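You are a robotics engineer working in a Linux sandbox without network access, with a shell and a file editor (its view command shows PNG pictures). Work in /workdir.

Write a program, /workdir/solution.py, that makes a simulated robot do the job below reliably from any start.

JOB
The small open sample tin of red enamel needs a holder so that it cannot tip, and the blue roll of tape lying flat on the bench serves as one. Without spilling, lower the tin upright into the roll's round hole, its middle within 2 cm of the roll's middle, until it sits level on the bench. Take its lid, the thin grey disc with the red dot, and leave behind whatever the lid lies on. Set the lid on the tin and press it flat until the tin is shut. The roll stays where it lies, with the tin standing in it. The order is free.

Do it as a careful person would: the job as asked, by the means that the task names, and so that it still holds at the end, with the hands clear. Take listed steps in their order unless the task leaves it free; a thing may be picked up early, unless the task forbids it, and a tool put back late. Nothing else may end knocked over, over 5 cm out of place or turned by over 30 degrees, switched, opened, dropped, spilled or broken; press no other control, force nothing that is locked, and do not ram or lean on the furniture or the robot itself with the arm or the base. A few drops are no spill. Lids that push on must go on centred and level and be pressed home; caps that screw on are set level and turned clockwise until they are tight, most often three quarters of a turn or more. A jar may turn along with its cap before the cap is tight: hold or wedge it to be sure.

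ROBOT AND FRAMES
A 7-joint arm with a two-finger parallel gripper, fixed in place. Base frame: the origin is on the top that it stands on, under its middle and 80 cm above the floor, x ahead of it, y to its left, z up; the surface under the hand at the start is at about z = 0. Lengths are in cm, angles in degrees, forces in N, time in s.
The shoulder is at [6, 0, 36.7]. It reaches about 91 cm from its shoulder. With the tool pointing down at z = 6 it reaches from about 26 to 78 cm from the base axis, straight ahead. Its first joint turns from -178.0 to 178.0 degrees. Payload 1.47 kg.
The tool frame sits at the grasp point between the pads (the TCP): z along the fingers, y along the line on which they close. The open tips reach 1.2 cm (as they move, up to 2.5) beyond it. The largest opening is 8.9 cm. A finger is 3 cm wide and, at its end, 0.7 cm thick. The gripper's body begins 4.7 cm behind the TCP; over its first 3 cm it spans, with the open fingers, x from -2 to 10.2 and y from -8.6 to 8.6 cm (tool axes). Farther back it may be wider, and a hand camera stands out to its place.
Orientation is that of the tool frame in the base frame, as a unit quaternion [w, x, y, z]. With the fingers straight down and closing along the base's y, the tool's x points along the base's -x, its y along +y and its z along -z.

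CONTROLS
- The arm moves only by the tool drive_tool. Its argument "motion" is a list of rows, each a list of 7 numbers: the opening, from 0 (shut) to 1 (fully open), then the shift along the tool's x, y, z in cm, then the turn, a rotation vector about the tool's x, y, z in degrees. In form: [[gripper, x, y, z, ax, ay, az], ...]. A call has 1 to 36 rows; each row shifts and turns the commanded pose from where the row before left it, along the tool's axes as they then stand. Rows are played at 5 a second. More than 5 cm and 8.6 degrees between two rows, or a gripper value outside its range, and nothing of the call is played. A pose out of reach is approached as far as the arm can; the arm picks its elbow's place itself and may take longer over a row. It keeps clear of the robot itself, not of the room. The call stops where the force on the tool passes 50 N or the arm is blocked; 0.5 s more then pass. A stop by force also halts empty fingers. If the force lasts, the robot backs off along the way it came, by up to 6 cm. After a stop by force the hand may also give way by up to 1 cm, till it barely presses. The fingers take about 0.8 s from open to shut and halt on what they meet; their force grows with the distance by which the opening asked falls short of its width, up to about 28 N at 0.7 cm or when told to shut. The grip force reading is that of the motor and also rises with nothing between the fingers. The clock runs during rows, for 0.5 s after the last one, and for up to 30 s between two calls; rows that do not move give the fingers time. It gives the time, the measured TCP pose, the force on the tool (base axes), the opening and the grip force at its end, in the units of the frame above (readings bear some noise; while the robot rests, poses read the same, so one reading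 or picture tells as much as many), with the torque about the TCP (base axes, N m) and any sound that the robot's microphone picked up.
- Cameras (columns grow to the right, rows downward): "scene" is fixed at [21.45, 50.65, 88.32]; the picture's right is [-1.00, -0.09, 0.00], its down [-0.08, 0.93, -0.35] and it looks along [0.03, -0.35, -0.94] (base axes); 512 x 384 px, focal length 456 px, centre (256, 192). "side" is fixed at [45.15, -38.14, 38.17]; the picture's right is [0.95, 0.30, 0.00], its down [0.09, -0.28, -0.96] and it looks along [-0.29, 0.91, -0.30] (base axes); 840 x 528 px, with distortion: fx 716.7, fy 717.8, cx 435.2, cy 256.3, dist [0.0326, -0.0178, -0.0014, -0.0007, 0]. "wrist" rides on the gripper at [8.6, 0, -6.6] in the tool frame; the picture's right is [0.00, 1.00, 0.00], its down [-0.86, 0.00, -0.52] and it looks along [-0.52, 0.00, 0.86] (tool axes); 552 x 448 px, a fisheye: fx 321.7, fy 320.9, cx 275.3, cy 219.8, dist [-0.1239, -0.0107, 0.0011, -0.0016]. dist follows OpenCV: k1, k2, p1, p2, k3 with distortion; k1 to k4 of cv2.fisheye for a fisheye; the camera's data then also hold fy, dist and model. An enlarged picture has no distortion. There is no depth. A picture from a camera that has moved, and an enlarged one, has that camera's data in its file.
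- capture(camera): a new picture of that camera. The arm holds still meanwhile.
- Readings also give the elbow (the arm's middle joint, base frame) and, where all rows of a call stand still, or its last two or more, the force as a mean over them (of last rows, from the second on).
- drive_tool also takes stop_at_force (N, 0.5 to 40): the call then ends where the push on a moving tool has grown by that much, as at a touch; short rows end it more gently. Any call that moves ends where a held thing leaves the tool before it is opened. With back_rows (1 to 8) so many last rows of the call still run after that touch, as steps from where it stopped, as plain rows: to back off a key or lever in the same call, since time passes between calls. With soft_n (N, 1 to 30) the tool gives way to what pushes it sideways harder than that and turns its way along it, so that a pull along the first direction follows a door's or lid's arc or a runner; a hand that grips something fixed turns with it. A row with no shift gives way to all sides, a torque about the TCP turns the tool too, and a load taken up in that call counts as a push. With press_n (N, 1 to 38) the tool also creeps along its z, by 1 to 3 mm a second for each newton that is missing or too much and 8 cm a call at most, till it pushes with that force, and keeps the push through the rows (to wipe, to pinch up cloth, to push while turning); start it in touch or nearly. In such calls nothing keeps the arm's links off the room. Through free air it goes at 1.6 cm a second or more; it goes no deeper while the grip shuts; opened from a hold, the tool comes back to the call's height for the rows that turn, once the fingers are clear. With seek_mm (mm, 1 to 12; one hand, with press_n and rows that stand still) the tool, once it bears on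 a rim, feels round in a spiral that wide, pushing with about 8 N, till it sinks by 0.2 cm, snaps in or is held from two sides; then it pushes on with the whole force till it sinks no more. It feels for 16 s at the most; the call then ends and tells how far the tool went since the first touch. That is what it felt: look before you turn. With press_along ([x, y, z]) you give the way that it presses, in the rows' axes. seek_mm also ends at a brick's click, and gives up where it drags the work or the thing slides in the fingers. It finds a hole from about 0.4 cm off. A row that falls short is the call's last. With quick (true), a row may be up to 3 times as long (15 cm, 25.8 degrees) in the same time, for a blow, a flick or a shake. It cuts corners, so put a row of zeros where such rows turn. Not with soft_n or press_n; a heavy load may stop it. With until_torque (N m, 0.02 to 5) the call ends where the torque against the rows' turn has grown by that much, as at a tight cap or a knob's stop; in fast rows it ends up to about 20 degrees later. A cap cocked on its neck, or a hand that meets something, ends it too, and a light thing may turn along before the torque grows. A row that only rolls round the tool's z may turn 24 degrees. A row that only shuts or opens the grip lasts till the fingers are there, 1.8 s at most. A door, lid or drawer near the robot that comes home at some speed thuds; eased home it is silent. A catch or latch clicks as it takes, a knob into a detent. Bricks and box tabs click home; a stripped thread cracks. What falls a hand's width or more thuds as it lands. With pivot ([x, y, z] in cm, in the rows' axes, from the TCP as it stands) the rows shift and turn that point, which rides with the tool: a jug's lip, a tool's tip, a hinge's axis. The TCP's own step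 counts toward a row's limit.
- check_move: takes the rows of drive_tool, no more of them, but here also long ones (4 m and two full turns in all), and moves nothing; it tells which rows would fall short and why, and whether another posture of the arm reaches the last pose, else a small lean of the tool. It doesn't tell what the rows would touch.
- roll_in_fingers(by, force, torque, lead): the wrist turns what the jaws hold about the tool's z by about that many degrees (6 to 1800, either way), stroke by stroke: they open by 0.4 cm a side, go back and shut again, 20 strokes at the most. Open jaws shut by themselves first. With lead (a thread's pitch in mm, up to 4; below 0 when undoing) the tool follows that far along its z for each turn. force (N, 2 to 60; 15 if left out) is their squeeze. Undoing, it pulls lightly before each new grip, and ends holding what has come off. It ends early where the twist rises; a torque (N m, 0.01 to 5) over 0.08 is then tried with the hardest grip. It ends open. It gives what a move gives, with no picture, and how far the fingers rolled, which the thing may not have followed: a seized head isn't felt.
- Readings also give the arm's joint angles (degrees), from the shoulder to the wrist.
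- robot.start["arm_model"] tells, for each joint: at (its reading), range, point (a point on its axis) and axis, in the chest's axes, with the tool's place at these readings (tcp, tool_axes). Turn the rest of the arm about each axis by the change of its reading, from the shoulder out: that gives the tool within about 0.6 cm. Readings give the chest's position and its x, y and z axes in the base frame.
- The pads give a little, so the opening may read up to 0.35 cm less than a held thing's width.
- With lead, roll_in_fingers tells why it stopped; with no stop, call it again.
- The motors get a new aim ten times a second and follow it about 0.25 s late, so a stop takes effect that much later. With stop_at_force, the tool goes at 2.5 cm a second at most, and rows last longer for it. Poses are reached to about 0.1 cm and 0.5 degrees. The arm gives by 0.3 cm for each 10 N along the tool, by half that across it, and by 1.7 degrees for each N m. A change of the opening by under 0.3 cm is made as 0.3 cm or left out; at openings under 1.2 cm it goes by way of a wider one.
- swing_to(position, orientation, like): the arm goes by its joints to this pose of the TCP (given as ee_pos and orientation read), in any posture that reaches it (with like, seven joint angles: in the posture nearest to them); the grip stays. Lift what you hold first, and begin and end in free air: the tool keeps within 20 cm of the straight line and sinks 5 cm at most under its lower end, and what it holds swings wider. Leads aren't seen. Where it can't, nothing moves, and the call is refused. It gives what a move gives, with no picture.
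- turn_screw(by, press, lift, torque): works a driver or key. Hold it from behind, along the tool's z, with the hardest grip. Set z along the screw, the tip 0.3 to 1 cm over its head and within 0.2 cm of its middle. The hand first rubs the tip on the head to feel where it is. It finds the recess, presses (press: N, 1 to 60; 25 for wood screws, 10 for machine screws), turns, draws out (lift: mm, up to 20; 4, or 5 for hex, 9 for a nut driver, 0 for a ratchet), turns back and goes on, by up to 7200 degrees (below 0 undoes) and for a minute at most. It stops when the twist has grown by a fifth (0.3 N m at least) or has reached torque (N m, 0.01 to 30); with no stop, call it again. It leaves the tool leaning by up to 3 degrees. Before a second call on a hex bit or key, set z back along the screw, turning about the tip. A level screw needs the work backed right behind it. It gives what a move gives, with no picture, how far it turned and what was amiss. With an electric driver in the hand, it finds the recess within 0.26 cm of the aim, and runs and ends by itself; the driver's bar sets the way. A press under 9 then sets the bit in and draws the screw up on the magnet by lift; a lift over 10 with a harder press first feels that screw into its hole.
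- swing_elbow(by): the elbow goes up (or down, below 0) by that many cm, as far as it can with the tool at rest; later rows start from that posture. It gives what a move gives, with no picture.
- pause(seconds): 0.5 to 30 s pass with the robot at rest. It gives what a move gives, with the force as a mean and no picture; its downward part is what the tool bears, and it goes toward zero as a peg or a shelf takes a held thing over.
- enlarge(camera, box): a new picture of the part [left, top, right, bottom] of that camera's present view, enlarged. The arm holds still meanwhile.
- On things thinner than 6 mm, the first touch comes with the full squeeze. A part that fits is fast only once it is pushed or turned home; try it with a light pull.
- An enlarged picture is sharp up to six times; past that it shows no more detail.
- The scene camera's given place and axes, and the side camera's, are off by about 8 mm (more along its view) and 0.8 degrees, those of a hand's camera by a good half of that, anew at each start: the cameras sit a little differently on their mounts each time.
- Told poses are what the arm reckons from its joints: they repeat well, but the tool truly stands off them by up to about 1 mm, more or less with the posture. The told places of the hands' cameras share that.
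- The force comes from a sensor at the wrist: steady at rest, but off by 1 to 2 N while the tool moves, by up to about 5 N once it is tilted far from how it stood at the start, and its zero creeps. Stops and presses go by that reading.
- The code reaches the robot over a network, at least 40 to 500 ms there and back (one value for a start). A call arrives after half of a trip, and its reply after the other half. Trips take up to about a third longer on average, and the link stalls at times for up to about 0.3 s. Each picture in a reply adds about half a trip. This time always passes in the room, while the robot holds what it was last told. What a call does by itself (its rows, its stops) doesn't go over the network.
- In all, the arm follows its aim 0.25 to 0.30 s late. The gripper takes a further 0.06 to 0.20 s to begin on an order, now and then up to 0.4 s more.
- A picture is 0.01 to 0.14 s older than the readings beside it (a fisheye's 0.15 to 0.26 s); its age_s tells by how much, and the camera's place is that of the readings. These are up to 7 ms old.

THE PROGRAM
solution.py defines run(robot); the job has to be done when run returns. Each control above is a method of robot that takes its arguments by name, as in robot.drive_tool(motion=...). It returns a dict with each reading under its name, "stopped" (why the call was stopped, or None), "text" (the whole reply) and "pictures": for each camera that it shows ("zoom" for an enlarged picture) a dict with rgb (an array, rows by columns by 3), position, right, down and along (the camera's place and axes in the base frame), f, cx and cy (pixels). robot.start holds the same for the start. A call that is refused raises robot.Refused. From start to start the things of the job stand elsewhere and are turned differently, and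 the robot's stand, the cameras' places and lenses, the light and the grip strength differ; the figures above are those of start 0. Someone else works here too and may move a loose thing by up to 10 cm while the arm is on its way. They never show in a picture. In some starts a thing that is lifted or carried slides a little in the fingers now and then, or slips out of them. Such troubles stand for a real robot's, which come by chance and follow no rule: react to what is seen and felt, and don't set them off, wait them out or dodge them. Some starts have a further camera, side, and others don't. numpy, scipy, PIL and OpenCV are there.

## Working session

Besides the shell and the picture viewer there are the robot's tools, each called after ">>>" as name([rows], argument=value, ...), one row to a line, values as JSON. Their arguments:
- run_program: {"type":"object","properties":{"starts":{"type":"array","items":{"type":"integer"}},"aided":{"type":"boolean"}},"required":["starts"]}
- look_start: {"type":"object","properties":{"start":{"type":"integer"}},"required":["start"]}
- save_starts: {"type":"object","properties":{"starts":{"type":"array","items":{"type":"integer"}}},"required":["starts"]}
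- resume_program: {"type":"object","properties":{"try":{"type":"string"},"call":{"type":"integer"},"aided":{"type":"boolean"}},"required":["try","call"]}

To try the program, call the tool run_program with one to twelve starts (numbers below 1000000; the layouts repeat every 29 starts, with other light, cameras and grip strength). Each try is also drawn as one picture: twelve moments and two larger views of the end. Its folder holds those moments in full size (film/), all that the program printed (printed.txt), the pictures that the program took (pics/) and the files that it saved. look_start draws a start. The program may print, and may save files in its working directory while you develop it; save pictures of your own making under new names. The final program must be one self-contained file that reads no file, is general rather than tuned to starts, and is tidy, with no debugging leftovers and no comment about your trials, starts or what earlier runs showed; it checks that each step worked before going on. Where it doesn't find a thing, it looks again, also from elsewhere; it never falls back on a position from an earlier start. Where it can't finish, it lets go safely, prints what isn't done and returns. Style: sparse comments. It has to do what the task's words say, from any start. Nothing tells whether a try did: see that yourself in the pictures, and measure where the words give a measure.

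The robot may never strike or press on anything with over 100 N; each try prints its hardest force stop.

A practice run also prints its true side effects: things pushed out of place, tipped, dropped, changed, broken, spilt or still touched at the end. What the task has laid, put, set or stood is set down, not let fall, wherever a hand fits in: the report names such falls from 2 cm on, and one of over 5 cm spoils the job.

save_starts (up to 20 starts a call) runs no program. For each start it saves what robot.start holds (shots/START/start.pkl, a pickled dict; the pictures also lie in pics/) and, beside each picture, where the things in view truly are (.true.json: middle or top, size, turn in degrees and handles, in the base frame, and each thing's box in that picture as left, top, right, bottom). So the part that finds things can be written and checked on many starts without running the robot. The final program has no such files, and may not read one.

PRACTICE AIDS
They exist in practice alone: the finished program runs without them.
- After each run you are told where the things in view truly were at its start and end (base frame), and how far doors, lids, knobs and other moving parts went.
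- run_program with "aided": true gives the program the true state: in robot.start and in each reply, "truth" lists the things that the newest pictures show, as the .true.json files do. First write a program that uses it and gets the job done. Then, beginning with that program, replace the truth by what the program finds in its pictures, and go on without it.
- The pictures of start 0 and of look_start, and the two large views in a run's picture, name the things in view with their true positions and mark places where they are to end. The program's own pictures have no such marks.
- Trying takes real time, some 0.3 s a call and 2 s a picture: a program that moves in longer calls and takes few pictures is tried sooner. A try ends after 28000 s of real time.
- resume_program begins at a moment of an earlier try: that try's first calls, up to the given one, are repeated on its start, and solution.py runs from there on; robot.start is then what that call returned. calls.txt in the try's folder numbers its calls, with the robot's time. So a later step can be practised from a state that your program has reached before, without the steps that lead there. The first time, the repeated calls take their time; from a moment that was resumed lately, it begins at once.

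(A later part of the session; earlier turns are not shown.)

```bash
cd /workdir && grep -A1 "slide_lid" runs/019_start150/trace.txt | grep -v "^--" | cut -c1-140 | head -44; echo; awk '/^4[4-9] /{p=1} /^122 /{p=0} p' runs/019_start146/trace.txt | grep -v "enlarge\|capture\|follow\|settle\|travel" | cut -c1-130
```

```text
48 move<touch_lid<slide_lid 83.2 [44.85, 33.25, 12.49] F [-0.1, -0.1, 0.1] w 8.89 0.0   | [0.01, -0.02, -0.01] [46.4, 26.1, -6.0, 118.9, 4.8
49 jaws<touch_lid<slide_lid 85.5 [44.84, 33.24, 12.49] F [-0.3, -0.2, 0.0] w 0.0 23.1   | [0.02, -0.04, 0.0] [46.4, 26.1, -6.0, 118.9, 4.8, 
50 move<settle<touch_lid<slide_lid 87.2 [44.85, 33.24, 10.82] F [-0.2, 0.0, 0.0] w 0.0 22.9   | [0.0, -0.04, -0.01] [46.1, 28.3, -5.6, 118.9
51 move<touch_lid<slide_lid 89.8 [44.87, 33.26, 9.87] F [-0.1, 0.3, 0.4] w 0.0 21.6 stopped in row 9: the force on the tool changed by  | [-
52 shove<slide_lid 92.6 [47.2, 32.11, 9.85] F [-0.1, 0.1, 0.1] w 0.0 22.0   | [-0.04, -0.03, 0.0] [43.3, 31.1, -5.4, 116.1, 5.4, 33.2, -6.3]
      TRUE lid ([45.7, 33.0, 7.3], 0)
53 move<slide_lid 95.3 [47.19, 32.15, 13.35] F [-0.1, 0.0, 0.0] w 0.0 22.3   | [0.01, -0.03, 0.0] [43.6, 26.6, -5.8, 116.1, 4.5, 37.6, -5.6]
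54 jaws<slide_lid 97.4 [47.19, 32.16, 13.34] F [-0.1, 0.0, 0.0] w 8.89 0.1   | [0.0, -0.03, 0.0] [43.6, 26.7, -5.8, 116.1, 4.5, 37.6, -5.6]
55 enlarge<measure<check_seat<slide_lid enlarge {'camera': 'wrist', 'box': [217, 164, 340, 286]}
   >> measure lid C([45.64 32.91  7.42] n[ 0.009 -0.001] 180) 
62 move<touch_lid<slide_lid 108.3 [45.54, 32.93, 12.44] F [0.0, -0.3, 0.3] w 8.89 0.0   | [0.05, 0.01, 0.0] [44.5, 26.6, -4.8, 118.1, 4.0, 3
63 jaws<touch_lid<slide_lid 110.5 [45.55, 32.92, 12.44] F [0.1, -0.1, 0.2] w 0.0 22.7   | [0.02, 0.01, 0.0] [44.5, 26.6, -4.8, 118.1, 4.0, 3
64 move<settle<touch_lid<slide_lid 112.3 [45.59, 32.94, 10.85] F [0.1, 0.0, 0.3] w 0.0 22.7   | [-0.01, 0.0, 0.01] [44.2, 28.8, -4.5, 118.0,
65 move<touch_lid<slide_lid 114.8 [45.62, 32.95, 9.85] F [0.0, -0.1, 0.6] w 0.0 21.8 stopped in row 9: the force on the tool changed by  | [
66 shove<slide_lid 117.7 [47.24, 32.11, 9.88] F [0.0, 0.1, 0.0] w 0.0 22.3   | [-0.03, -0.01, 0.0] [42.2, 31.1, -4.4, 116.0, 4.5, 33.2, -3.1
      TRUE lid ([46.1, 32.8, 7.3], 0)
67 move<slide_lid 120.4 [47.16, 32.19, 13.35] F [0.1, -0.1, -0.1] w 0.0 22.7   | [0.01, 0.01, -0.01] [42.5, 26.6, -4.6, 116.2, 3.7, 37.5, -2
68 jaws<slide_lid 122.4 [47.16, 32.18, 13.33] F [0.0, -0.1, 0.0] w 8.89 0.0   | [0.01, -0.01, -0.01] [42.5, 26.6, -4.6, 116.2, 3.7, 37.5, -2
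69 enlarge<measure<check_seat<slide_lid enlarge {'camera': 'wrist', 'box': [217, 163, 340, 286]}
   >> measure lid C([46.05 32.73  7.43] n[ 0.009 -0.   ] 180) 
76 move<touch_lid<slide_lid 133.2 [46.01, 32.82, 12.46] F [0.0, -0.1, 0.0] w 8.89 0.1   | [0.01, -0.02, -0.01] [42.7, 26.9, -3.5, 117.4, 3.0
77 jaws<touch_lid<slide_lid 135.5 [46.0, 32.81, 12.46] F [0.0, -0.1, -0.1] w 0.0 22.1   | [0.01, -0.01, -0.01] [42.7, 26.9, -3.5, 117.5, 3.0
78 move<settle<touch_lid<slide_lid 137.3 [46.01, 32.78, 10.86] F [0.1, 0.0, -0.2] w 0.0 22.4   | [0.01, 0.0, 0.0] [42.5, 29.0, -3.2, 117.5, 
79 move<settle<touch_lid<slide_lid 138.8 [46.01, 32.78, 10.87] F [0.1, 0.1, -0.1] w 0.0 22.0   | [-0.01, 0.0, 0.01] [42.5, 29.0, -3.3, 117.5
80 move<settle<touch_lid<slide_lid 140.2 [46.15, 32.74, 10.85] F [-0.1, 0.0, 0.1] w 0.0 22.5   | [0.0, -0.01, 0.0] [42.4, 29.1, -3.3, 117.3,
81 move<touch_lid<slide_lid 142.9 [46.1, 32.77, 9.86] F [0.4, 0.1, 0.4] w 0.0 22.1 stopped in row 9: the force on the tool changed by  | [0.
82 shove<slide_lid 145.7 [47.4, 32.09, 9.87] F [-0.1, 0.2, -0.1] w 0.0 21.9   | [-0.04, -0.02, 0.0] [40.9, 31.2, -3.2, 115.8, 3.3, 33.2, -2.
      TRUE lid ([46.3, 32.7, 7.3], 0)
83 move<slide_lid 148.4 [47.4, 32.11, 13.37] F [-0.1, -0.1, -0.2] w 0.0 22.3   | [0.02, -0.02, -0.01] [41.0, 26.7, -3.3, 115.8, 2.7, 37.7, -
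84 jaws<slide_lid 150.5 [47.39, 32.11, 13.34] F [0.0, -0.1, -0.2] w 8.89 0.1   | [0.0, -0.01, -0.01] [41.0, 26.8, -3.3, 115.8, 2.8, 37.6, -2
85 enlarge<measure<check_seat<slide_lid enlarge {'camera': 'wrist', 'box': [213, 166, 336, 288]}
   >> measure lid C([46.25 32.64  7.41] n[ 0.009 -0.   ] 180) 
92 move<touch_lid<slide_lid 161.2 [46.22, 32.62, 12.48] F [-0.1, -0.2, 0.0] w 8.89 0.1   | [0.03, -0.02, -0.01] [41.2, 27.0, -2.3, 117.3, 2.
93 jaws<touch_lid<slide_lid 163.7 [46.22, 32.61, 12.48] F [0.0, 0.0, 0.0] w 0.0 17.8   | [0.0, -0.01, -0.01] [41.2, 27.0, -2.3, 117.3, 2.1, 
94 move<settle<touch_lid<slide_lid 165.4 [46.2, 32.62, 10.87] F [0.0, -0.2, 0.0] w 0.0 17.9   | [0.03, 0.01, 0.0] [41.1, 29.0, -2.1, 117.4, 
95 move<touch_lid<slide_lid 167.9 [46.23, 32.61, 9.86] F [-0.2, 0.0, 0.4] w 0.0 21.8 stopped in row 8: the force on the tool changed by  | [
96 shove<slide_lid 170.8 [47.28, 32.13, 9.86] F [-0.1, 0.0, -0.1] w 0.0 17.9   | [0.0, -0.01, 0.0] [39.9, 31.1, -2.0, 115.9, 2.3, 33.1, -1.7
      TRUE lid ([46.5, 32.6, 7.3], 0)
97 move<slide_lid 173.4 [47.22, 32.12, 13.38] F [0.1, -0.1, -0.1] w 0.0 18.3   | [0.01, 0.01, 0.0] [39.9, 26.5, -2.1, 116.1, 1.8, 37.5, -1.3
98 jaws<slide_lid 175.5 [47.21, 32.12, 13.35] F [-0.1, -0.2, -0.1] w 8.89 0.1   | [0.04, -0.02, 0.0] [39.9, 26.5, -2.1, 116.1, 1.8, 37.5, -1
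99 enlarge<measure<check_seat<slide_lid enlarge {'camera': 'wrist', 'box': [216, 163, 338, 286]}
   >> measure lid C([46.43 32.5   7.42] n[0.01  0.001] 180) 
106 move<touch_lid<slide_lid 186.3 [46.35, 32.55, 12.4] F [-0.2, -0.1, 0.1] w 8.89 0.0   | [0.02, -0.03, -0.01] [40.0, 27.1, -1.2, 117.2, 1.
107 jaws<touch_lid<slide_lid 188.4 [46.34, 32.54, 12.4] F [0.0, -0.2, 0.3] w 0.0 23.3   | [0.03, -0.01, -0.01] [40.0, 27.1, -1.2, 117.2, 1.2

   >> measure lid C([31.46 31.08  7.46] n[0.011 0.002] 180) 
48 move<touch_lid<slide_lid 72.0 [31.44, 31.08, 12.4] F [0.2, 0.2, 0.0] w 8.84 0.0   | [-0.03, 0.02, 0.0] [37.2, 11.1, 12.9, 143.3
49 jaws<touch_lid<slide_lid 74.0 [31.44, 31.08, 12.4] F [0.3, 0.2, 0.2] w 0.0 18.7   | [-0.02, 0.04, 0.0] [37.2, 11.1, 12.9, 143.3
51 move<touch_lid<slide_lid 77.9 [31.47, 31.11, 9.88] F [0.1, 0.2, 0.7] w 0.0 17.0 stopped in row 9: the force on the tool changed
52 shove<slide_lid 80.6 [31.79, 30.82, 9.88] F [0.0, 0.2, 0.2] w 0.0 17.7   | [-0.03, -0.03, 0.0] [37.5, 15.7, 11.4, 143.0, -8.2, 
      TRUE lid ([31.5, 30.9, 7.3], 0)
53 move<slide_lid 83.1 [31.85, 30.74, 13.36] F [0.2, 0.2, -0.1] w 0.0 18.8   | [-0.03, 0.02, 0.0] [36.1, 9.4, 13.4, 143.2, -4.6, 2
54 jaws<slide_lid 84.9 [31.84, 30.74, 13.35] F [0.4, 0.3, -0.1] w 8.89 0.1   | [-0.04, 0.05, 0.0] [36.1, 9.4, 13.4, 143.2, -4.6, 2
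   >> measure lid C([31.58 31.02  7.39] n[0.012 0.009] 180) 
56 move<touch_lid<press_lid 86.4 [31.54, 31.05, 12.33] F [0.3, 0.1, 0.0] w 8.89 0.1   | [-0.01, 0.02, 0.0] [36.7, 11.3, 13.1, 143.
57 jaws<touch_lid<press_lid 88.5 [31.54, 31.04, 12.32] F [0.2, 0.3, 0.0] w 0.0 16.6   | [-0.04, 0.01, 0.0] [36.7, 11.3, 13.1, 143.
59 move<touch_lid<press_lid 92.2 [31.61, 31.01, 9.88] F [0.0, 0.5, 0.6] w 0.0 17.1 stopped in row 8: the force on the tool changed
60 shove<press_lid 93.0 [31.63, 31.01, 9.86] F [-1.7, -1.6, 7.4] w 0.0 17.1   | [-0.1, 0.03, 0.0] [37.6, 15.8, 11.7, 142.9, -8.6, 
      TRUE lid ([31.6, 30.9, 7.3], 0)
61 shove<press_lid 93.9 [31.64, 31.04, 9.84] F [-1.8, -3.2, 14.0] w 0.0 17.1   | [-0.09, 0.05, 0.0] [37.7, 15.9, 11.6, 142.9, -8.8
      TRUE lid ([31.6, 31.0, 7.3], 1)
62 shove<press_lid 94.8 [31.66, 31.09, 9.81] F [-2.6, -3.5, 18.5] w 0.0 16.6   | [-0.16, 0.08, 0.0] [37.6, 15.9, 11.6, 142.9, -8.8
63 shove<press_lid 95.7 [31.71, 31.12, 9.78] F [-3.7, -4.5, 24.9] w 0.0 17.0   | [-0.12, 0.07, -0.01] [37.7, 16.0, 11.5, 143.0, -9
      TRUE small enamel tin ([31.8, 30.7, 3.5], 0)
      TRUE lid ([31.7, 31.0, 7.2], 2)
64 shove<press_lid 96.5 [31.74, 31.15, 9.77] F [-4.9, -5.6, 31.8] w 0.0 17.3   | [-0.12, 0.16, 0.0] [37.6, 16.0, 11.5, 143.0, -9.0
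      TRUE small enamel tin ([31.9, 30.7, 3.5], 0)
      TRUE lid ([31.7, 31.1, 7.2], 2)
65 shove<press_lid 97.4 [31.73, 31.18, 9.77] F [-4.6, -3.8, 30.7] w 0.0 17.3   | [-0.1, 0.13, -0.01] [37.6, 16.0, 11.6, 143.1, -9.
66 shove<press_lid 98.3 [31.72, 31.19, 9.77] F [-3.0, -3.8, 32.4] w 0.0 17.4   | [-0.11, 0.1, 0.0] [37.7, 16.0, 11.5, 143.2, -9.2,
67 shove<press_lid 100.0 [31.61, 31.05, 10.39] F [0.1, 0.3, -0.2] w 0.0 16.5   | [-0.03, 0.01, 0.0] [37.1, 14.8, 12.2, 142.9, -8.0
      TRUE small enamel tin ([31.8, 30.7, 3.6], 0)
      TRUE lid ([31.5, 31.0, 7.3], 0)
68 move<press_lid 101.2 [31.6, 31.05, 13.33] F [0.3, 0.6, -0.2] w 0.0 17.2   | [-0.08, 0.03, 0.01] [36.0, 9.6, 14.0, 143.1, -5.0, 
69 jaws<press_lid 103.3 [31.6, 31.05, 13.41] F [0.1, 0.5, 0.0] w 8.89 0.0   | [-0.07, -0.01, 0.0] [35.9, 9.5, 14.0, 143.0, -4.9, 2
   >> measure lid C([31.55 31.04  7.47] n[0.01  0.002] 180) 
74 move<touch_lid<press_lid 109.0 [31.57, 31.06, 12.45] F [0.0, 0.5, 0.3] w 8.89 0.1   | [-0.08, 0.0, 0.01] [35.4, 11.2, 14.3, 143
75 jaws<touch_lid<press_lid 111.0 [31.57, 31.05, 12.45] F [0.0, 0.4, 0.3] w 0.0 18.5   | [-0.05, 0.0, 0.01] [35.4, 11.2, 14.3, 143
77 move<touch_lid<press_lid 114.8 [31.57, 31.07, 9.88] F [0.0, 0.2, 0.7] w 0.0 17.1 stopped in row 8: the force on the tool change
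78 shove<press_lid 115.7 [31.58, 31.08, 9.86] F [-1.4, -1.7, 7.5] w 0.0 17.1   | [-0.11, 0.05, 0.01] [36.5, 15.9, 12.7, 142.8, -9.
      TRUE lid ([31.6, 31.0, 7.3], 0)
79 shove<press_lid 116.6 [31.61, 31.1, 9.84] F [-2.9, -2.9, 14.4] w 0.0 16.5   | [-0.11, 0.09, 0.0] [36.5, 16.0, 12.7, 142.8, -9.4
      TRUE lid ([31.6, 31.0, 7.3], 1)
80 shove<press_lid 117.5 [31.65, 31.14, 9.8] F [-2.9, -4.9, 20.9] w 0.0 17.1   | [-0.14, 0.1, 0.04] [36.5, 16.1, 12.6, 142.9, -9.6
      TRUE lid ([31.6, 31.1, 7.2], 2)
81 shove<press_lid 118.3 [31.66, 31.17, 9.79] F [-3.4, -4.8, 24.9] w 0.0 16.9   | [-0.13, 0.14, 0.01] [36.6, 16.1, 12.5, 142.9, -9
      TRUE small enamel tin ([31.9, 30.7, 3.5], 0)
      TRUE lid ([31.7, 31.1, 7.2], 2)
82 shove<press_lid 119.2 [31.67, 31.22, 9.78] F [-4.9, -5.6, 31.8] w 0.0 17.2   | [-0.16, 0.15, 0.0] [36.6, 16.1, 12.5, 143.0, -9.
83 shove<press_lid 120.1 [31.68, 31.24, 9.77] F [-6.0, -6.6, 38.4] w 0.0 17.2   | [-0.18, 0.23, -0.01] [36.6, 16.2, 12.6, 143.0, -
84 shove<press_lid 120.9 [31.68, 31.25, 9.77] F [-6.2, -5.7, 40.5] w 0.0 16.9   | [-0.19, 0.21, 0.0] [36.5, 16.2, 12.6, 143.1, -9.
      TRUE lid ([31.7, 31.2, 7.2], 2)
85 shove<press_lid 122.6 [31.59, 31.08, 10.39] F [0.1, 0.6, 0.1] w 0.0 18.8   | [-0.07, -0.01, 0.01] [36.1, 14.9, 13.2, 142.9, -8.
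      TRUE small enamel tin ([31.9, 30.7, 3.6], 0)
      TRUE lid ([31.6, 31.1, 7.3], 0)
86 move<press_lid 123.9 [31.61, 31.04, 13.36] F [0.2, 0.5, 0.2] w 0.0 18.6   | [-0.06, 0.03, 0.01] [34.7, 9.7, 15.2, 143.0, -5.4, 
87 jaws<press_lid 126.0 [31.61, 31.05, 13.37] F [0.1, 0.4, 0.0] w 8.84 0.0   | [-0.04, 0.02, 0.01] [34.7, 9.7, 15.1, 143.0, -5.4, 
   >> measure lid C([31.62 31.13  7.46] n[0.012 0.002] 180) 
   >> measure lid C([31.64 31.17  7.43] n[0.012 0.011] 180) 
   >> look_closer ([31.618 31.137  7.383] [0. 0. 1.]) 
94 jaws<take_lid 133.1 [31.66, 31.15, 11.42] F [0.1, 0.3, 0.2] w 8.37 0.1   | [-0.03, 0.01, 0.01] [34.6, 13.3, 14.8, 142.8, -8.1, 
96 move<take_lid 136.3 [31.69, 31.15, 9.05] F [-0.1, 0.5, 0.0] w 8.37 0.0   | [-0.08, -0.01, 0.01] [35.9, 17.6, 13.0, 142.4, -11.0
97 jaws<take_lid 137.6 [31.69, 31.15, 9.05] F [0.1, 0.5, 0.1] w 7.57 0.1   | [-0.08, 0.02, 0.01] [35.8, 17.6, 13.0, 142.4, -11.1, 
98 jaws<grip<take_lid 138.6 [31.69, 31.15, 9.05] F [0.2, 0.5, 0.2] w 7.57 0.1   | [-0.07, 0.03, 0.01] [35.8, 17.6, 13.0, 142.4, -1
99 jaws<grip<take_lid 140.5 [31.68, 31.13, 9.08] F [-0.2, 0.6, 0.3] w 6.63 0.6   | [-0.09, -0.04, 0.01] [35.9, 17.5, 13.0, 142.6, 
      TRUE lid ([31.7, 30.9, 7.5], 9)
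100 jaws<let_go<let_go_safely 142.2 [31.68, 31.13, 9.08] F [0.0, 0.5, 0.1] w 8.03 0.1   | [-0.07, 0.01, 0.01] [35.9, 17.5, 13.0, 1
      TRUE lid ([31.7, 31.0, 7.3], 0)
101 jaws<let_go<let_go_safely 143.6 [31.68, 31.13, 9.08] F [0.0, 0.5, 0.0] w 8.84 0.0   | [-0.07, -0.01, 0.01] [35.9, 17.5, 13.0, 
102 move<rise<let_go_safely 145.1 [31.66, 31.18, 12.98] F [0.0, 0.9, 0.0] w 8.84 0.1   | [-0.13, 0.0, 0.01] [33.8, 10.5, 16.0, 142
   >> measure lid C([31.67 31.05  7.49] n[0.011 0.002] 180) 
   >> measure lid C([31.67 31.1   7.42] n[0.012 0.01 ] 180) 
   >> look_closer ([31.641 31.055  7.356] [0. 0. 1.]) 
109 jaws<take_lid 152.3 [31.72, 31.05, 11.43] F [-0.2, 0.6, 0.0] w 8.37 0.1   | [-0.09, -0.03, -0.01] [33.4, 13.2, 15.8, 143.0, -8
112 move<take_lid 156.9 [31.63, 31.11, 9.05] F [0.1, 0.5, -0.1] w 8.37 0.0   | [-0.08, 0.01, 0.0] [35.0, 17.6, 13.8, 142.6, -12.0,
113 jaws<take_lid 158.2 [31.62, 31.1, 9.03] F [0.0, 0.6, 0.0] w 7.57 0.1   | [-0.09, -0.01, 0.01] [35.0, 17.6, 13.8, 142.6, -12.0,
114 jaws<grip<take_lid 159.3 [31.62, 31.1, 9.03] F [0.0, 0.6, 0.0] w 7.57 0.1   | [-0.1, 0.0, 0.0] [35.0, 17.6, 13.8, 142.6, -12.0
115 jaws<grip<take_lid 161.1 [31.62, 31.1, 9.04] F [0.1, 0.6, 0.5] w 6.68 0.2   | [-0.1, -0.01, 0.01] [35.0, 17.6, 13.8, 142.6, -1
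      TRUE lid ([31.7, 31.0, 7.6], 11)
116 jaws<let_go<let_go_safely 162.8 [31.62, 31.1, 9.04] F [0.0, 0.6, 0.2] w 8.09 0.1   | [-0.08, 0.0, 0.0] [35.0, 17.6, 13.8, 142.
      TRUE lid ([31.6, 31.0, 7.3], 0)
117 jaws<let_go<let_go_safely 164.1 [31.62, 31.1, 9.04] F [0.1, 0.6, 0.1] w 8.89 0.1   | [-0.09, 0.01, 0.0] [35.0, 17.6, 13.8, 142
118 move<rise<let_go_safely 165.5 [31.63, 31.1, 12.93] F [-0.1, 0.5, -0.2] w 8.89 0.0   | [-0.07, -0.03, 0.0] [32.7, 10.5, 17.0, 1
```

```bash
cd /workdir && awk '/^4[4-9] /{p=1} /^135 /{p=0} p' runs/019_start167/trace.txt | grep -v "enlarge\|capture\|follow\|travel" | cut -c1-130
```

```text
44 jaws<take_lid 66.4 [74.26, -26.58, 10.59] F [0.1, 0.1, -0.2] w 8.36 0.0   | [0.0, 0.01, 0.0] [-15.2, 63.5, -9.7, 58.9, 7.8, 48.
45 move<take_lid 69.8 [74.24, -26.5, 3.6] F [-0.2, 0.0, 0.1] w 8.36 0.1   | [0.01, -0.02, 0.0] [-15.8, 72.2, -9.1, 54.6, 8.1, 44.1
46 move<settle<take_lid 71.0 [74.25, -26.51, 3.62] F [0.0, 0.1, 0.1] w 8.36 0.0   | [0.0, 0.0, 0.0] [-15.8, 72.2, -9.1, 54.7, 8.1,
47 move<settle<take_lid 72.3 [74.25, -26.51, 3.62] F [0.0, 0.0, -0.1] w 8.36 0.0   | [0.01, 0.01, 0.0] [-15.8, 72.2, -9.1, 54.7, 8
48 move<settle<take_lid 73.5 [74.38, -26.53, 3.6] F [0.0, -0.1, -0.1] w 8.36 0.0   | [0.03, -0.01, 0.0] [-15.9, 72.7, -9.1, 53.8, 
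49 jaws<take_lid 74.7 [74.38, -26.53, 3.6] F [0.0, -0.3, -0.2] w 7.57 0.1   | [0.05, -0.01, 0.0] [-15.9, 72.7, -9.1, 53.8, 8.1, 44
50 move<take_lid 78.3 [74.38, -26.5, 1.96] F [-0.1, -0.3, 0.4] w 7.57 0.1 stopped in row 15: the force on the tool changed b  | [0
51 move<take_lid 79.5 [74.36, -26.47, 2.19] F [-0.1, -0.2, 0.0] w 7.57 0.1   | [0.03, -0.01, 0.01] [-16.0, 74.7, -9.0, 52.4, 8.1, 
52 jaws<take_lid 80.6 [74.36, -26.47, 2.19] F [-0.1, 0.0, 0.1] w 7.57 0.0   | [0.01, -0.01, 0.0] [-16.0, 74.7, -9.0, 52.4, 8.1, 43
53 jaws<grip<take_lid 81.6 [74.36, -26.47, 2.19] F [-0.1, 0.1, 0.0] w 7.57 0.0   | [0.0, -0.01, 0.01] [-16.0, 74.7, -9.0, 52.4, 8.
54 jaws<grip<take_lid 83.7 [74.36, -26.47, 2.2] F [-0.2, 0.2, 0.1] w 6.96 17.7   | [-0.02, -0.03, 0.0] [-16.0, 74.7, -9.0, 52.4, 8
      TRUE lid ([73.7, -26.0, 0.2], 1)
   >> measure lid C([ 73.83 -26.07   0.3 ] n[ 0.008 -0.02 ] 180) 
   >> in_hand C([ 73.83 -26.07   0.3 ] n[ 0.008 -0.02 ] 180) [-0.981 -0.01   1.76 ]
56 move<take_lid 85.2 [74.36, -26.5, 2.94] F [-0.1, -0.1, -0.3] w 6.96 17.7   | [0.02, -0.02, 0.01] [-15.9, 73.5, -9.0, 53.4, 8.1,
      TRUE lid ([73.7, -26.0, 1.0], 1)
57 move<rise<hold_at<aim_at_tin<seat_lid 88.9 [74.42, -26.56, 12.92] F [-0.1, -0.2, -0.1] w 6.96 14.9   | [0.04, -0.02, 0.0] [-15.
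      TRUE lid ([73.7, -26.1, 10.9], 1)
58 move<hold_at<aim_at_tin<seat_lid 92.5 [55.56, -26.21, 12.92] F [-0.2, -0.1, -0.1] w 6.96 15.3   | [0.03, -0.02, 0.01] [-20.5, 2
      TRUE lid ([54.8, -25.8, 10.9], 1)
      TRUE lid ([54.9, -25.8, 10.9], 1)
   >> measure tin C([ 59.48 -28.17   6.75] n[0. 0.] 180) 
61 move<hold_at<aim_at_tin<seat_lid 95.1 [59.17, -28.1, 11.54] F [-0.1, -0.4, 0.1] w 6.96 15.3   | [0.07, 0.0, 0.0] [-21.3, 36.5, 
      TRUE lid ([58.4, -27.7, 9.5], 1)
   >> measure tin C([ 59.5  -28.16   6.75] n[0. 0.] 69) 
   >> aim_at_tin [ 59.491 -28.161   6.75 ] 
   >> measure lid C([ 58.57 -27.73   9.62] n[ 0.006 -0.014] 180) 
   >> in_hand C([ 58.57 -27.73   9.62] n[-0.005  0.005] 180) [-1.031 -0.038  1.766]
64 move<settle<set_down<seat_lid 96.5 [60.1, -28.54, 10.47] F [-0.1, 0.0, 0.5] w 7.24 2.0 stopped in row 4: the held thing left th
      TRUE lid ([58.9, -28.4, 7.3], 0)
65 jaws<let_go<let_go_safely 98.0 [60.09, -28.48, 10.45] F [-0.2, -0.2, -0.2] w 8.09 0.0   | [0.03, -0.04, 0.01] [-21.6, 39.4, -6.
66 jaws<let_go<let_go_safely 99.4 [60.09, -28.48, 10.44] F [0.0, -0.2, 0.0] w 8.88 0.1   | [0.04, 0.0, 0.01] [-21.6, 39.4, -6.5, 1
67 move<rise<let_go_safely 100.8 [60.06, -28.58, 13.02] F [0.0, -0.4, 0.0] w 8.88 0.0   | [0.06, 0.0, 0.0] [-21.3, 36.3, -7.1, 103
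   >> measure lid C([ 59.   -28.48   7.44] n[ 0.008 -0.003] 180) 
72 move<touch_lid<slide_lid 105.5 [59.02, -28.51, 12.42] F [0.0, -0.2, 0.1] w 8.88 0.1   | [0.04, 0.01, 0.0] [-21.8, 40.2, -7.7, 9
73 jaws<touch_lid<slide_lid 107.5 [59.02, -28.5, 12.42] F [0.0, -0.4, 0.0] w 0.0 21.9   | [0.07, 0.0, 0.0] [-21.8, 40.2, -7.8, 95.
74 move<settle<touch_lid<slide_lid 109.0 [58.98, -28.46, 10.83] F [-0.2, -0.2, 0.3] w 0.0 21.9   | [0.04, -0.03, 0.0] [-21.9, 41.9
75 move<touch_lid<slide_lid 111.3 [58.99, -28.5, 9.92] F [0.1, -0.4, 0.7] w 0.0 21.3 stopped in row 9: the force on the tool chang
76 shove<slide_lid 114.0 [59.52, -28.21, 9.95] F [0.1, -0.3, 0.1] w 0.0 22.0   | [0.05, 0.02, 0.0] [-21.6, 43.5, -7.3, 93.9, 7.6, 
      TRUE lid ([59.1, -28.4, 7.3], 0)
77 move<slide_lid 116.4 [59.5, -28.21, 13.37] F [0.0, -0.3, 0.0] w 0.0 21.8   | [0.06, 0.01, 0.0] [-21.3, 39.7, -7.8, 94.1, 7.0, 4
78 jaws<slide_lid 118.2 [59.49, -28.19, 13.35] F [0.2, -0.3, -0.1] w 8.88 0.2   | [0.05, 0.04, 0.0] [-21.3, 39.7, -7.8, 94.1, 7.0,
   >> measure lid C([ 59.18 -28.4    7.37] n[ 0.013 -0.004] 180) 
80 move<touch_lid<press_lid 119.6 [59.15, -28.43, 12.37] F [0.3, -0.1, 0.1] w 8.88 0.0   | [0.03, 0.04, 0.01] [-21.7, 40.4, -7.7, 
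81 jaws<touch_lid<press_lid 121.5 [59.16, -28.43, 12.37] F [-0.1, -0.3, 0.1] w 0.0 21.9   | [0.05, 0.0, 0.01] [-21.7, 40.4, -7.7, 
82 move<settle<touch_lid<press_lid 122.9 [59.14, -28.41, 10.68] F [0.2, -0.4, -0.1] w 0.0 21.8   | [0.06, 0.03, -0.01] [-21.8, 42.
83 move<touch_lid<press_lid 125.0 [59.21, -28.4, 9.92] F [0.4, -0.4, 0.5] w 0.0 20.5 stopped in row 7: the force on the tool chang
84 shove<press_lid 125.8 [59.25, -28.43, 9.9] F [-1.2, 0.4, 4.6] w 0.0 21.2   | [0.09, 0.07, 0.0] [-21.9, 43.3, -7.4, 94.4, 7.6, 4
85 shove<press_lid 126.6 [59.26, -28.47, 9.87] F [-2.8, 0.7, 9.4] w 0.0 20.9   | [0.08, 0.13, 0.0] [-21.9, 43.4, -7.4, 94.3, 7.6, 
      TRUE lid ([59.2, -28.4, 7.3], 1)
86 shove<press_lid 127.5 [59.3, -28.49, 9.85] F [-3.3, 1.7, 13.4] w 0.0 21.0   | [0.16, 0.21, -0.01] [-21.9, 43.4, -7.3, 94.3, 7.7
87 shove<press_lid 128.3 [59.36, -28.51, 9.84] F [-5.9, 3.4, 17.2] w 0.0 21.4   | [0.17, 0.25, -0.02] [-21.9, 43.5, -7.4, 94.1, 7.
      TRUE lid ([59.2, -28.5, 7.2], 1)
88 shove<press_lid 129.1 [59.36, -28.51, 9.83] F [-3.9, 2.4, 20.5] w 0.0 21.1   | [0.18, 0.3, -0.01] [-22.0, 43.4, -7.3, 94.3, 7.7
      TRUE small enamel tin ([59.5, -28.1, 3.6], 0)
      TRUE lid ([59.3, -28.5, 7.2], 1)
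89 shove<press_lid 130.0 [59.38, -28.52, 9.82] F [-6.6, 3.7, 25.4] w 0.0 21.0   | [0.26, 0.38, -0.03] [-21.9, 43.5, -7.3, 94.2, 7.
      TRUE small enamel tin ([59.5, -28.1, 3.5], 0)
      TRUE lid ([59.3, -28.5, 7.2], 2)
90 shove<press_lid 130.8 [59.39, -28.52, 9.82] F [-7.0, 3.4, 28.5] w 0.0 21.5   | [0.28, 0.43, -0.02] [-21.9, 43.5, -7.4, 94.2, 7.
      TRUE small enamel tin ([59.5, -28.2, 3.5], 0)
91 shove<press_lid 131.6 [59.4, -28.52, 9.82] F [-5.9, 3.5, 30.5] w 0.0 21.1   | [0.29, 0.46, -0.03] [-21.9, 43.5, -7.3, 94.4, 7.7
92 shove<press_lid 132.5 [59.4, -28.52, 9.82] F [-5.3, 2.8, 31.6] w 0.0 21.1   | [0.27, 0.46, -0.02] [-21.9, 43.4, -7.3, 94.5, 7.7
93 shove<press_lid 133.3 [59.4, -28.51, 9.82] F [-4.8, 2.1, 32.2] w 0.0 21.0   | [0.25, 0.44, -0.02] [-21.8, 43.4, -7.4, 94.7, 7.7
      TRUE lid ([59.3, -28.5, 7.2], 1)
94 shove<press_lid 135.0 [59.2, -28.38, 10.44] F [0.1, -0.3, 0.0] w 0.0 22.0   | [0.07, 0.03, 0.0] [-21.8, 42.6, -7.5, 94.6, 7.5, 
      TRUE small enamel tin ([59.4, -28.1, 3.6], 0)
      TRUE lid ([59.1, -28.4, 7.3], 0)
95 move<press_lid 136.2 [59.17, -28.34, 13.41] F [0.4, -0.5, -0.1] w 0.0 21.7   | [0.08, 0.06, 0.0] [-21.5, 39.3, -7.9, 94.7, 7.0,
96 jaws<press_lid 138.2 [59.17, -28.34, 13.38] F [0.3, -0.1, -0.1] w 8.84 0.0   | [0.03, 0.05, 0.0] [-21.5, 39.3, -7.9, 94.7, 7.0,
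   >> measure lid C([ 59.15 -28.47   7.42] n[ 0.006 -0.001] 180) 
101 move<touch_lid<press_lid 143.7 [59.12, -28.5, 12.34] F [0.2, -0.2, 0.2] w 8.84 0.0   | [0.04, 0.03, 0.0] [-21.7, 40.5, -7.8, 9
102 jaws<touch_lid<press_lid 145.5 [59.11, -28.49, 12.34] F [-0.1, -0.1, 0.3] w 0.0 21.5   | [0.02, -0.01, 0.0] [-21.7, 40.5, -7.8
103 move<settle<touch_lid<press_lid 146.9 [59.06, -28.44, 10.77] F [0.1, -0.4, 0.1] w 0.0 21.5   | [0.07, 0.03, 0.01] [-21.8, 42.1
104 move<settle<touch_lid<press_lid 148.2 [59.2, -28.46, 10.75] F [0.3, -0.2, 0.1] w 0.0 21.3   | [0.03, 0.05, 0.0] [-21.8, 42.3, 
105 move<touch_lid<press_lid 150.3 [59.23, -28.47, 9.91] F [0.3, -0.2, 0.6] w 0.0 21.3 stopped in row 8: the force on the tool cha
106 shove<press_lid 151.1 [59.28, -28.5, 9.89] F [-1.3, 0.4, 5.0] w 0.0 20.8   | [0.09, 0.1, 0.0] [-21.9, 43.4, -7.5, 94.1, 7.7, 4
107 shove<press_lid 152.0 [59.29, -28.52, 9.88] F [-2.2, 1.9, 9.4] w 0.0 21.0   | [0.11, 0.16, -0.01] [-21.9, 43.5, -7.4, 94.1, 7.
      TRUE lid ([59.2, -28.4, 7.3], 1)
108 shove<press_lid 152.8 [59.31, -28.54, 9.86] F [-3.7, 1.7, 13.5] w 0.0 20.5   | [0.06, 0.24, 0.0] [-21.9, 43.5, -7.4, 94.1, 7.8
109 shove<press_lid 153.6 [59.34, -28.56, 9.85] F [-5.4, 3.6, 18.3] w 0.0 21.2   | [0.25, 0.32, -0.01] [-21.9, 43.6, -7.4, 94.0, 7
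      TRUE lid ([59.2, -28.5, 7.2], 1)
110 shove<press_lid 154.5 [59.38, -28.57, 9.84] F [-6.5, 3.5, 21.3] w 0.0 21.0   | [0.18, 0.37, 0.0] [-22.0, 43.6, -7.4, 93.9, 7.9
      TRUE small enamel tin ([59.4, -28.2, 3.6], 0)
111 shove<press_lid 155.3 [59.39, -28.56, 9.84] F [-5.3, 2.8, 25.0] w 0.0 21.6   | [0.2, 0.37, 0.0] [-21.9, 43.5, -7.4, 94.2, 7.8,
      TRUE small enamel tin ([59.4, -28.2, 3.5], 0)
112 shove<press_lid 156.1 [59.41, -28.56, 9.83] F [-7.9, 4.0, 30.1] w 0.0 21.4   | [0.26, 0.45, -0.01] [-21.9, 43.6, -7.4, 94.1, 7
      TRUE small enamel tin ([59.5, -28.2, 3.5], 0)
      TRUE lid ([59.3, -28.5, 7.2], 2)
113 shove<press_lid 157.0 [59.42, -28.57, 9.82] F [-7.7, 4.6, 34.1] w 0.0 21.6   | [0.3, 0.54, -0.02] [-21.9, 43.6, -7.4, 94.1, 7.
114 shove<press_lid 157.8 [59.43, -28.57, 9.76] F [-7.6, 4.3, 36.2] w 0.0 20.9   | [0.28, 0.54, -0.04] [-21.8, 43.6, -7.4, 94.3, 7
      TRUE lid ([59.3, -28.5, 7.2], 4)
115 shove<press_lid 158.7 [59.43, -28.57, 9.76] F [-5.9, 3.3, 38.4] w 0.0 21.2   | [0.27, 0.53, -0.06] [-21.8, 43.5, -7.4, 94.6, 7
116 shove<press_lid 159.5 [59.44, -28.58, 9.76] F [-6.6, 3.8, 39.9] w 0.0 21.4   | [0.27, 0.57, -0.05] [-21.8, 43.5, -7.4, 94.6, 7
117 shove<press_lid 160.3 [59.44, -28.58, 9.76] F [-5.0, 3.2, 40.4] w 0.0 20.6   | [0.33, 0.58, -0.06] [-21.9, 43.4, -7.4, 94.8, 7
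118 shove<press_lid 162.0 [59.21, -28.48, 10.42] F [0.1, -0.1, -0.3] w 0.0 21.3   | [0.03, 0.01, 0.01] [-21.8, 42.7, -7.5, 94.5, 7
      TRUE small enamel tin ([59.3, -28.1, 3.6], 0)
      TRUE lid ([59.1, -28.4, 7.2], 5)
119 move<press_lid 163.2 [59.19, -28.52, 13.39] F [0.4, -0.1, 0.0] w 0.0 21.8   | [0.03, 0.06, 0.0] [-21.6, 39.5, -8.0, 94.4, 7.2,
120 jaws<press_lid 165.0 [59.14, -28.48, 13.39] F [0.2, -0.2, 0.1] w 8.88 0.1   | [0.03, 0.04, 0.01] [-21.6, 39.3, -8.0, 94.6, 7.2
   >> measure lid C([ 59.24 -28.51   7.41] n[0.042 0.064] 180) 
   >> measure lid C([ 59.26 -28.47   7.4 ] n[0.053 0.059] 180) 
   >> look_closer ([ 59.25  -28.484   7.399] [0. 0. 1.]) 
127 jaws<take_lid 171.9 [59.21, -28.54, 11.41] F [0.3, -0.1, 0.2] w 8.36 0.0   | [0.03, 0.04, 0.0] [-21.8, 41.8, -7.7, 94.1, 7.5, 
128 move<settle<take_lid 173.1 [59.22, -28.54, 10.45] F [0.3, -0.3, 0.3] w 8.36 0.0   | [0.05, 0.06, 0.0] [-21.9, 42.9, -7.6, 94.0
129 move<settle<take_lid 174.3 [59.24, -28.41, 10.46] F [0.1, -0.2, 0.0] w 8.36 0.1   | [0.04, 0.02, 0.01] [-21.7, 42.8, -7.6, 94.
130 move<settle<take_lid 175.6 [59.31, -28.48, 10.38] F [0.1, -0.1, 0.1] w 8.36 0.2   | [0.01, 0.02, 0.0] [-21.8, 43.0, -7.6, 93.9
131 move<take_lid 177.4 [59.27, -28.49, 9.1] F [0.1, -0.1, 0.1] w 8.36 0.1   | [0.02, 0.03, 0.0] [-21.9, 44.4, -7.4, 93.8, 7.8, 42
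132 jaws<take_lid 178.6 [59.27, -28.48, 9.1] F [0.2, -0.1, 0.1] w 7.57 0.2   | [0.01, 0.04, 0.0] [-21.9, 44.4, -7.4, 93.8, 7.8, 42
133 jaws<grip<take_lid 179.7 [59.27, -28.48, 9.1] F [0.1, -0.1, -0.1] w 7.57 0.1   | [0.02, 0.03, 0.0] [-21.9, 44.4, -7.4, 93.8, 7
134 jaws<grip<take_lid 181.3 [59.27, -28.51, 9.14] F [0.1, -1.3, 1.2] w 6.6 0.1   | [0.01, 0.06, 0.0] [-21.9, 44.4, -7.4, 93.8, 7.
      TRUE small enamel tin ([59.4, -28.0, 3.6], 0)
      TRUE lid ([59.2, -28.3, 7.3], 5)
```

```bash
cd /workdir; cat build.sh; wc -l src/*.py; cat src/a_head.py src/c_arm.py
```

```text
#!/bin/bash
cd /workdir
cat src/a_head.py src/b_vision.py src/c_arm.py src/d_job.py "$@" > solution.py && python3 -m py_compile solution.py && echo built $(wc -l < solution.py)
   66 src/a_head.py
  194 src/b_vision.py
  198 src/c_arm.py
  515 src/d_job.py
  973 total
"""Shut the enamel tin with its lid, then stand it in the roll of tape.

The lid goes on first, so that the tin is never carried open. Lengths are in cm.
"""
from collections import namedtuple
from functools import cached_property

import cv2
import numpy as np
from scipy.ndimage import gaussian_filter1d, map_coordinates
from scipy.optimize import least_squares
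from scipy.spatial.transform import Rotation

UP = np.array([0.0, 0.0, 1.0])

# Each thing is measured by one coloured circle: the lid's dot, the tin's mouth, the roll's core.
CIRCLE = {"lid": 1.10, "tin": 2.94, "roll": 4.11}
CIRCLE_Z = {"tin": 6.75, "roll": 2.53}
OUTER = {"tin": 3.6, "roll": 5.6, "support": 3.3}
SEAT_Z = 7.3
DOT_HEIGHT = {"lid": 0.24, "tin": 7.42}
CARRY_Z = CIRCLE_Z["roll"] + 1.0


class Unfinished(Exception):
    """The job cannot go on."""


    """The present step has to be begun anew."""


class Slipped(Again):
    """The held thing has left the fingers."""


def unit(v):
    return v / np.linalg.norm(v)


def flat(a, b):
    return float(np.hypot(a[0] - b[0], a[1] - b[1]))


def at(p, z):
    return np.array([p[0], p[1], z], float)


def ahead(heading):
    return np.array([np.cos(np.radians(heading)), np.sin(np.radians(heading)), 0])


def direction(v):
    return float(np.degrees(np.arctan2(v[1], v[0])))


def slant(normal):
    return float(np.degrees(np.arccos(np.clip(normal[2], -1, 1))))


def pitch(normal, heading):
    return float(np.degrees(np.arcsin(normal @ ahead(heading))))


def wrap(angle):
    return (angle + 180) % 360 - 180


# ---------------------------------------------------------------- arm

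FULL_OPENING = 8.87
PAD_HALF = 1.45
TIP_PINCH = 1.90
TIP_SHUT = 2.45
NEAREST = 26
SQUEEZE = {"lid": 6.6, "tin": 6.0}

# Outline of the open hand from above (toward the camera, across); its body rides higher than its fingers.
FINGERS = [(x, y) for x in (-1.6, 0, 1.6) for y in (-6.2, -4.4, 4.4, 6.2)]
BODY = [(0, -8), (0, 8), (5, 0), (9, 0)]


def frame(heading, lean):
    """Tool axes with the camera toward heading and the fingers leaning that way."""
    return Rotation.from_euler("ZY", [heading, -lean], degrees=True).as_matrix() @ np.diag([1.0, -1, -1])


class Arm:
    """Moves the tool by position, heading and lean, and keeps track of the commanded pose."""

    def __init__(self, robot):
        self.robot = robot
        self.now = robot.start
        self.opening = 1.0
        self.held = None
        self.heard = ""
        model = self.now["arm_model"]
        joints = np.array(model["point"])
        self.shoulder = np.array(self.now["chest position"]) + joints[1]
        self.span = np.linalg.norm(joints[3] - joints[1]) + np.linalg.norm(joints[5] - joints[3])
        self.hand_length = float((model["tcp"] - joints[5]) @ model["tool_axes"][2])
        self.hand_offset = np.sqrt(np.sum((model["tcp"] - joints[5]) ** 2) - self.hand_length**2)
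        self.resync()

    @property
    def tcp(self):
        return np.array(self.now["ee_pos"], float)

    @property
    def axes(self):
        return Rotation.from_quat(np.roll(self.now["orientation"], -1)).as_matrix()

    @property
    def force(self):
        return np.array(self.now.get("mean force", self.now["force"]), float)

    def resync(self):
        self.p, self.R = self.tcp, self.axes
        joints = self.now["joint angles"]
        rolled = self.bearing(self.p) - joints[4] - joints[6]
        self.heading = rolled + wrap(np.degrees(np.arctan2(self.R[0, 1], -self.R[1, 1])) - rolled)
        self.lean = float(np.degrees(np.arcsin(self.R[2, 0])))

    def aim(self, pose):
        self.p, self.R, self.heading, self.lean = pose[:3], frame(*pose[3:]), pose[3], pose[4]

    def bearing(self, p):
        return direction(p - self.shoulder)

    def reaches(self, p, lean, margin=1.5):
        s, c = np.sin(np.radians(lean)), np.cos(np.radians(lean))
        out = flat(p, self.shoulder) - self.hand_length * s - self.hand_offset * c
        up = p[2] + self.hand_length * c - self.hand_offset * s - self.shoulder[2]
        return np.hypot(out, up) < self.span - margin

    def nearest(self, p, lean):
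        """The point nearest to p, on its bearing, that the tool reaches at this lean."""
        out = ahead(self.bearing(p))
        p = p + max(NEAREST - flat(p, self.shoulder), 0) * out
        while not self.reaches(p, lean) and flat(p, self.shoulder) > NEAREST + 1:
            p = p - 0.5 * out
        return p

    def lean_for(self, *points):
        """The least lean with which all points are reached."""
        for margin in (1.5, 0.5):
            for lean in (0, *range(10, 48, 3)):
                if all(self.reaches(p, lean, margin) for p in points):
                    return lean
        raise Unfinished("a thing lies out of the arm's reach")

    def gripping(self):
        return self.now["grip_force"] > 4 and self.now["gripper_width"] > 6.5

    def take_in(self, reply):
        self.now = reply
        self.heard += str(reply.get("heard", ""))
        return reply["stopped"]

    def play(self, rows, **options):
        """Play rows at the present opening; returns why they were stopped, or None."""
        motion = [[self.opening, *map(float, row)] for row in rows]
        stopped = self.take_in(self.robot.drive_tool(motion=motion, **options))
        if self.held == "tin" and not self.gripping():
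            # A slipped tin may still lean between the fingers, so they shut once more.
            self.take_in(self.robot.drive_tool(motion=[[self.opening] + [0] * 6] * 4))
        if self.held and not self.gripping():
            name, self.held = self.held, None
            if stopped:
                self.resync()
            raise Slipped(f"the {name} slipped out of the fingers")
        return stopped

    def jaws(self, width, rows=2):
        self.opening = float(np.clip(width / FULL_OPENING, 0, 1))
        self.play([np.zeros(6)] * rows)

    def let_go(self, width):
        self.held = None
        self.jaws(width, 3)
        self.jaws(FULL_OPENING)

    def move(self, goal, heading=None, lean=None, step=3.5, touch=None, may_swing=True):
        """Go straight to a pose. With touch (N) the move ends at contact; tells whether it did."""
        start = np.r_[self.p, self.heading, self.lean]
        end = np.r_[goal, self.heading if heading is None else heading, self.lean if lean is None else lean]
        way = end - start
        count = int(np.ceil(max(np.linalg.norm(way[:3]) / step,
                                (np.hypot(*way[3:]) + 0.5) / min(7.5, 3 * max(step, 1)))))
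        speed = np.ones(count) if touch or count < 3 else np.r_[0.3, 0.7, np.ones(count - 1), 0.7, 0.3]
        path = start + np.outer(np.cumsum(speed) / speed.sum(), way)
        options = {"stop_at_force": touch} if touch else {}
        for first in range(0, len(path), 34):
            rows = []
            for pose in path[first:first + 34]:
                turn = Rotation.from_matrix(self.R.T @ frame(*pose[3:])).as_rotvec(degrees=True)
                rows.append(np.r_[self.R.T @ (pose[:3] - self.p), turn])
                self.aim(pose)
            stopped = self.play(rows + [np.zeros(6)] * (0 if touch else 2), **options)
            if stopped and touch:
                self.aim(start + way * (way[:3] @ (self.tcp - start[:3])) / max(way[:3] @ way[:3], 0.01))
                return True
            behind = np.linalg.norm(self.tcp - self.p)
            if stopped or behind > 1.0 or Rotation.from_matrix(self.R.T @ self.axes).magnitude() > 0.07:
                self.resync()
                if stopped or not may_swing or self.held == "tin" or self.p[2] < 10:
                    raise Again("a move fell short")
                self.swing(self.nearest(self.p + 6 * UP, self.lean), self.heading, self.lean)
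                return self.move(goal, *end[3:], step, touch, may_swing=False)
            if behind > 0.3:
                self.p = self.tcp
        return False

    def swing(self, goal, heading, lean):
        """Go by the joints to a pose, into the posture with the elbow up and the forearm untwisted."""
        bearing = self.bearing(goal)
        self.take_in(self.robot.swing_to(
            position=goal.tolist(), like=[bearing, 0, 0, 125, 0, 45, wrap(bearing - heading)],
            orientation=np.roll(Rotation.from_matrix(frame(heading, lean)).as_quat(), 1).tolist()))
        self.resync()
        if np.linalg.norm(self.tcp - goal) < 0.5:
            self.aim(np.r_[goal, self.heading + wrap(heading - self.heading), lean])

    def shove(self, goal, count=1):
        """A short move in contact, where the tool stays behind its command."""
        stopped = self.play([np.r_[self.R.T @ (goal - self.p) / count, 0, 0, 0]] * count)
        self.p = goal
        if stopped:
            self.resync()
            raise Again("a push was cut short")

    def settle(self, goal):
        """Go to a near point and take out what the joints' friction leaves over."""
        self.move(goal, step=1.0)
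        for _ in range(2):
            error = goal - self.tcp
            if np.hypot(*error[:2]) < 0.06 and abs(error[2]) < 0.12:
                break
            self.move(self.p + 0.7 * error, step=1.0)

    def rise(self, z, step=2.0):
        if self.p[2] < z - 0.15:
            self.move(at(self.p, z), step=step)

    def travel(self, goal, heading, lean):
        """Go to a pose without sinking on the way, and round the arm's own stand."""
        self.rise(min(goal[2], self.p[2] + 8), 3.5)
        level = max(goal[2], min(self.p[2], 20))
        if abs(self.bearing(goal) - self.bearing(self.p)) > 80:
            between = (self.bearing(goal) + self.bearing(self.p)) / 2
            self.move(at(self.shoulder + 42 * ahead(between), max(level, 28)), between, 0)
        if level > goal[2] + 0.05 and flat(goal, self.p) > 8 and self.reaches(at(goal, level), lean):
            self.move(at(goal, level), heading, lean)
        self.move(goal, heading, lean)

    def unfold(self):
        """Rise and turn the hand camera outward."""
        self.rise(34, 3.5)
        heading = self.bearing(self.p)
        goal = at(self.shoulder + 42 * ahead(heading), 34)
        try:
            self.swing(goal, heading, 0)
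        except self.robot.Refused:
            self.move(goal, heading, 0)
```

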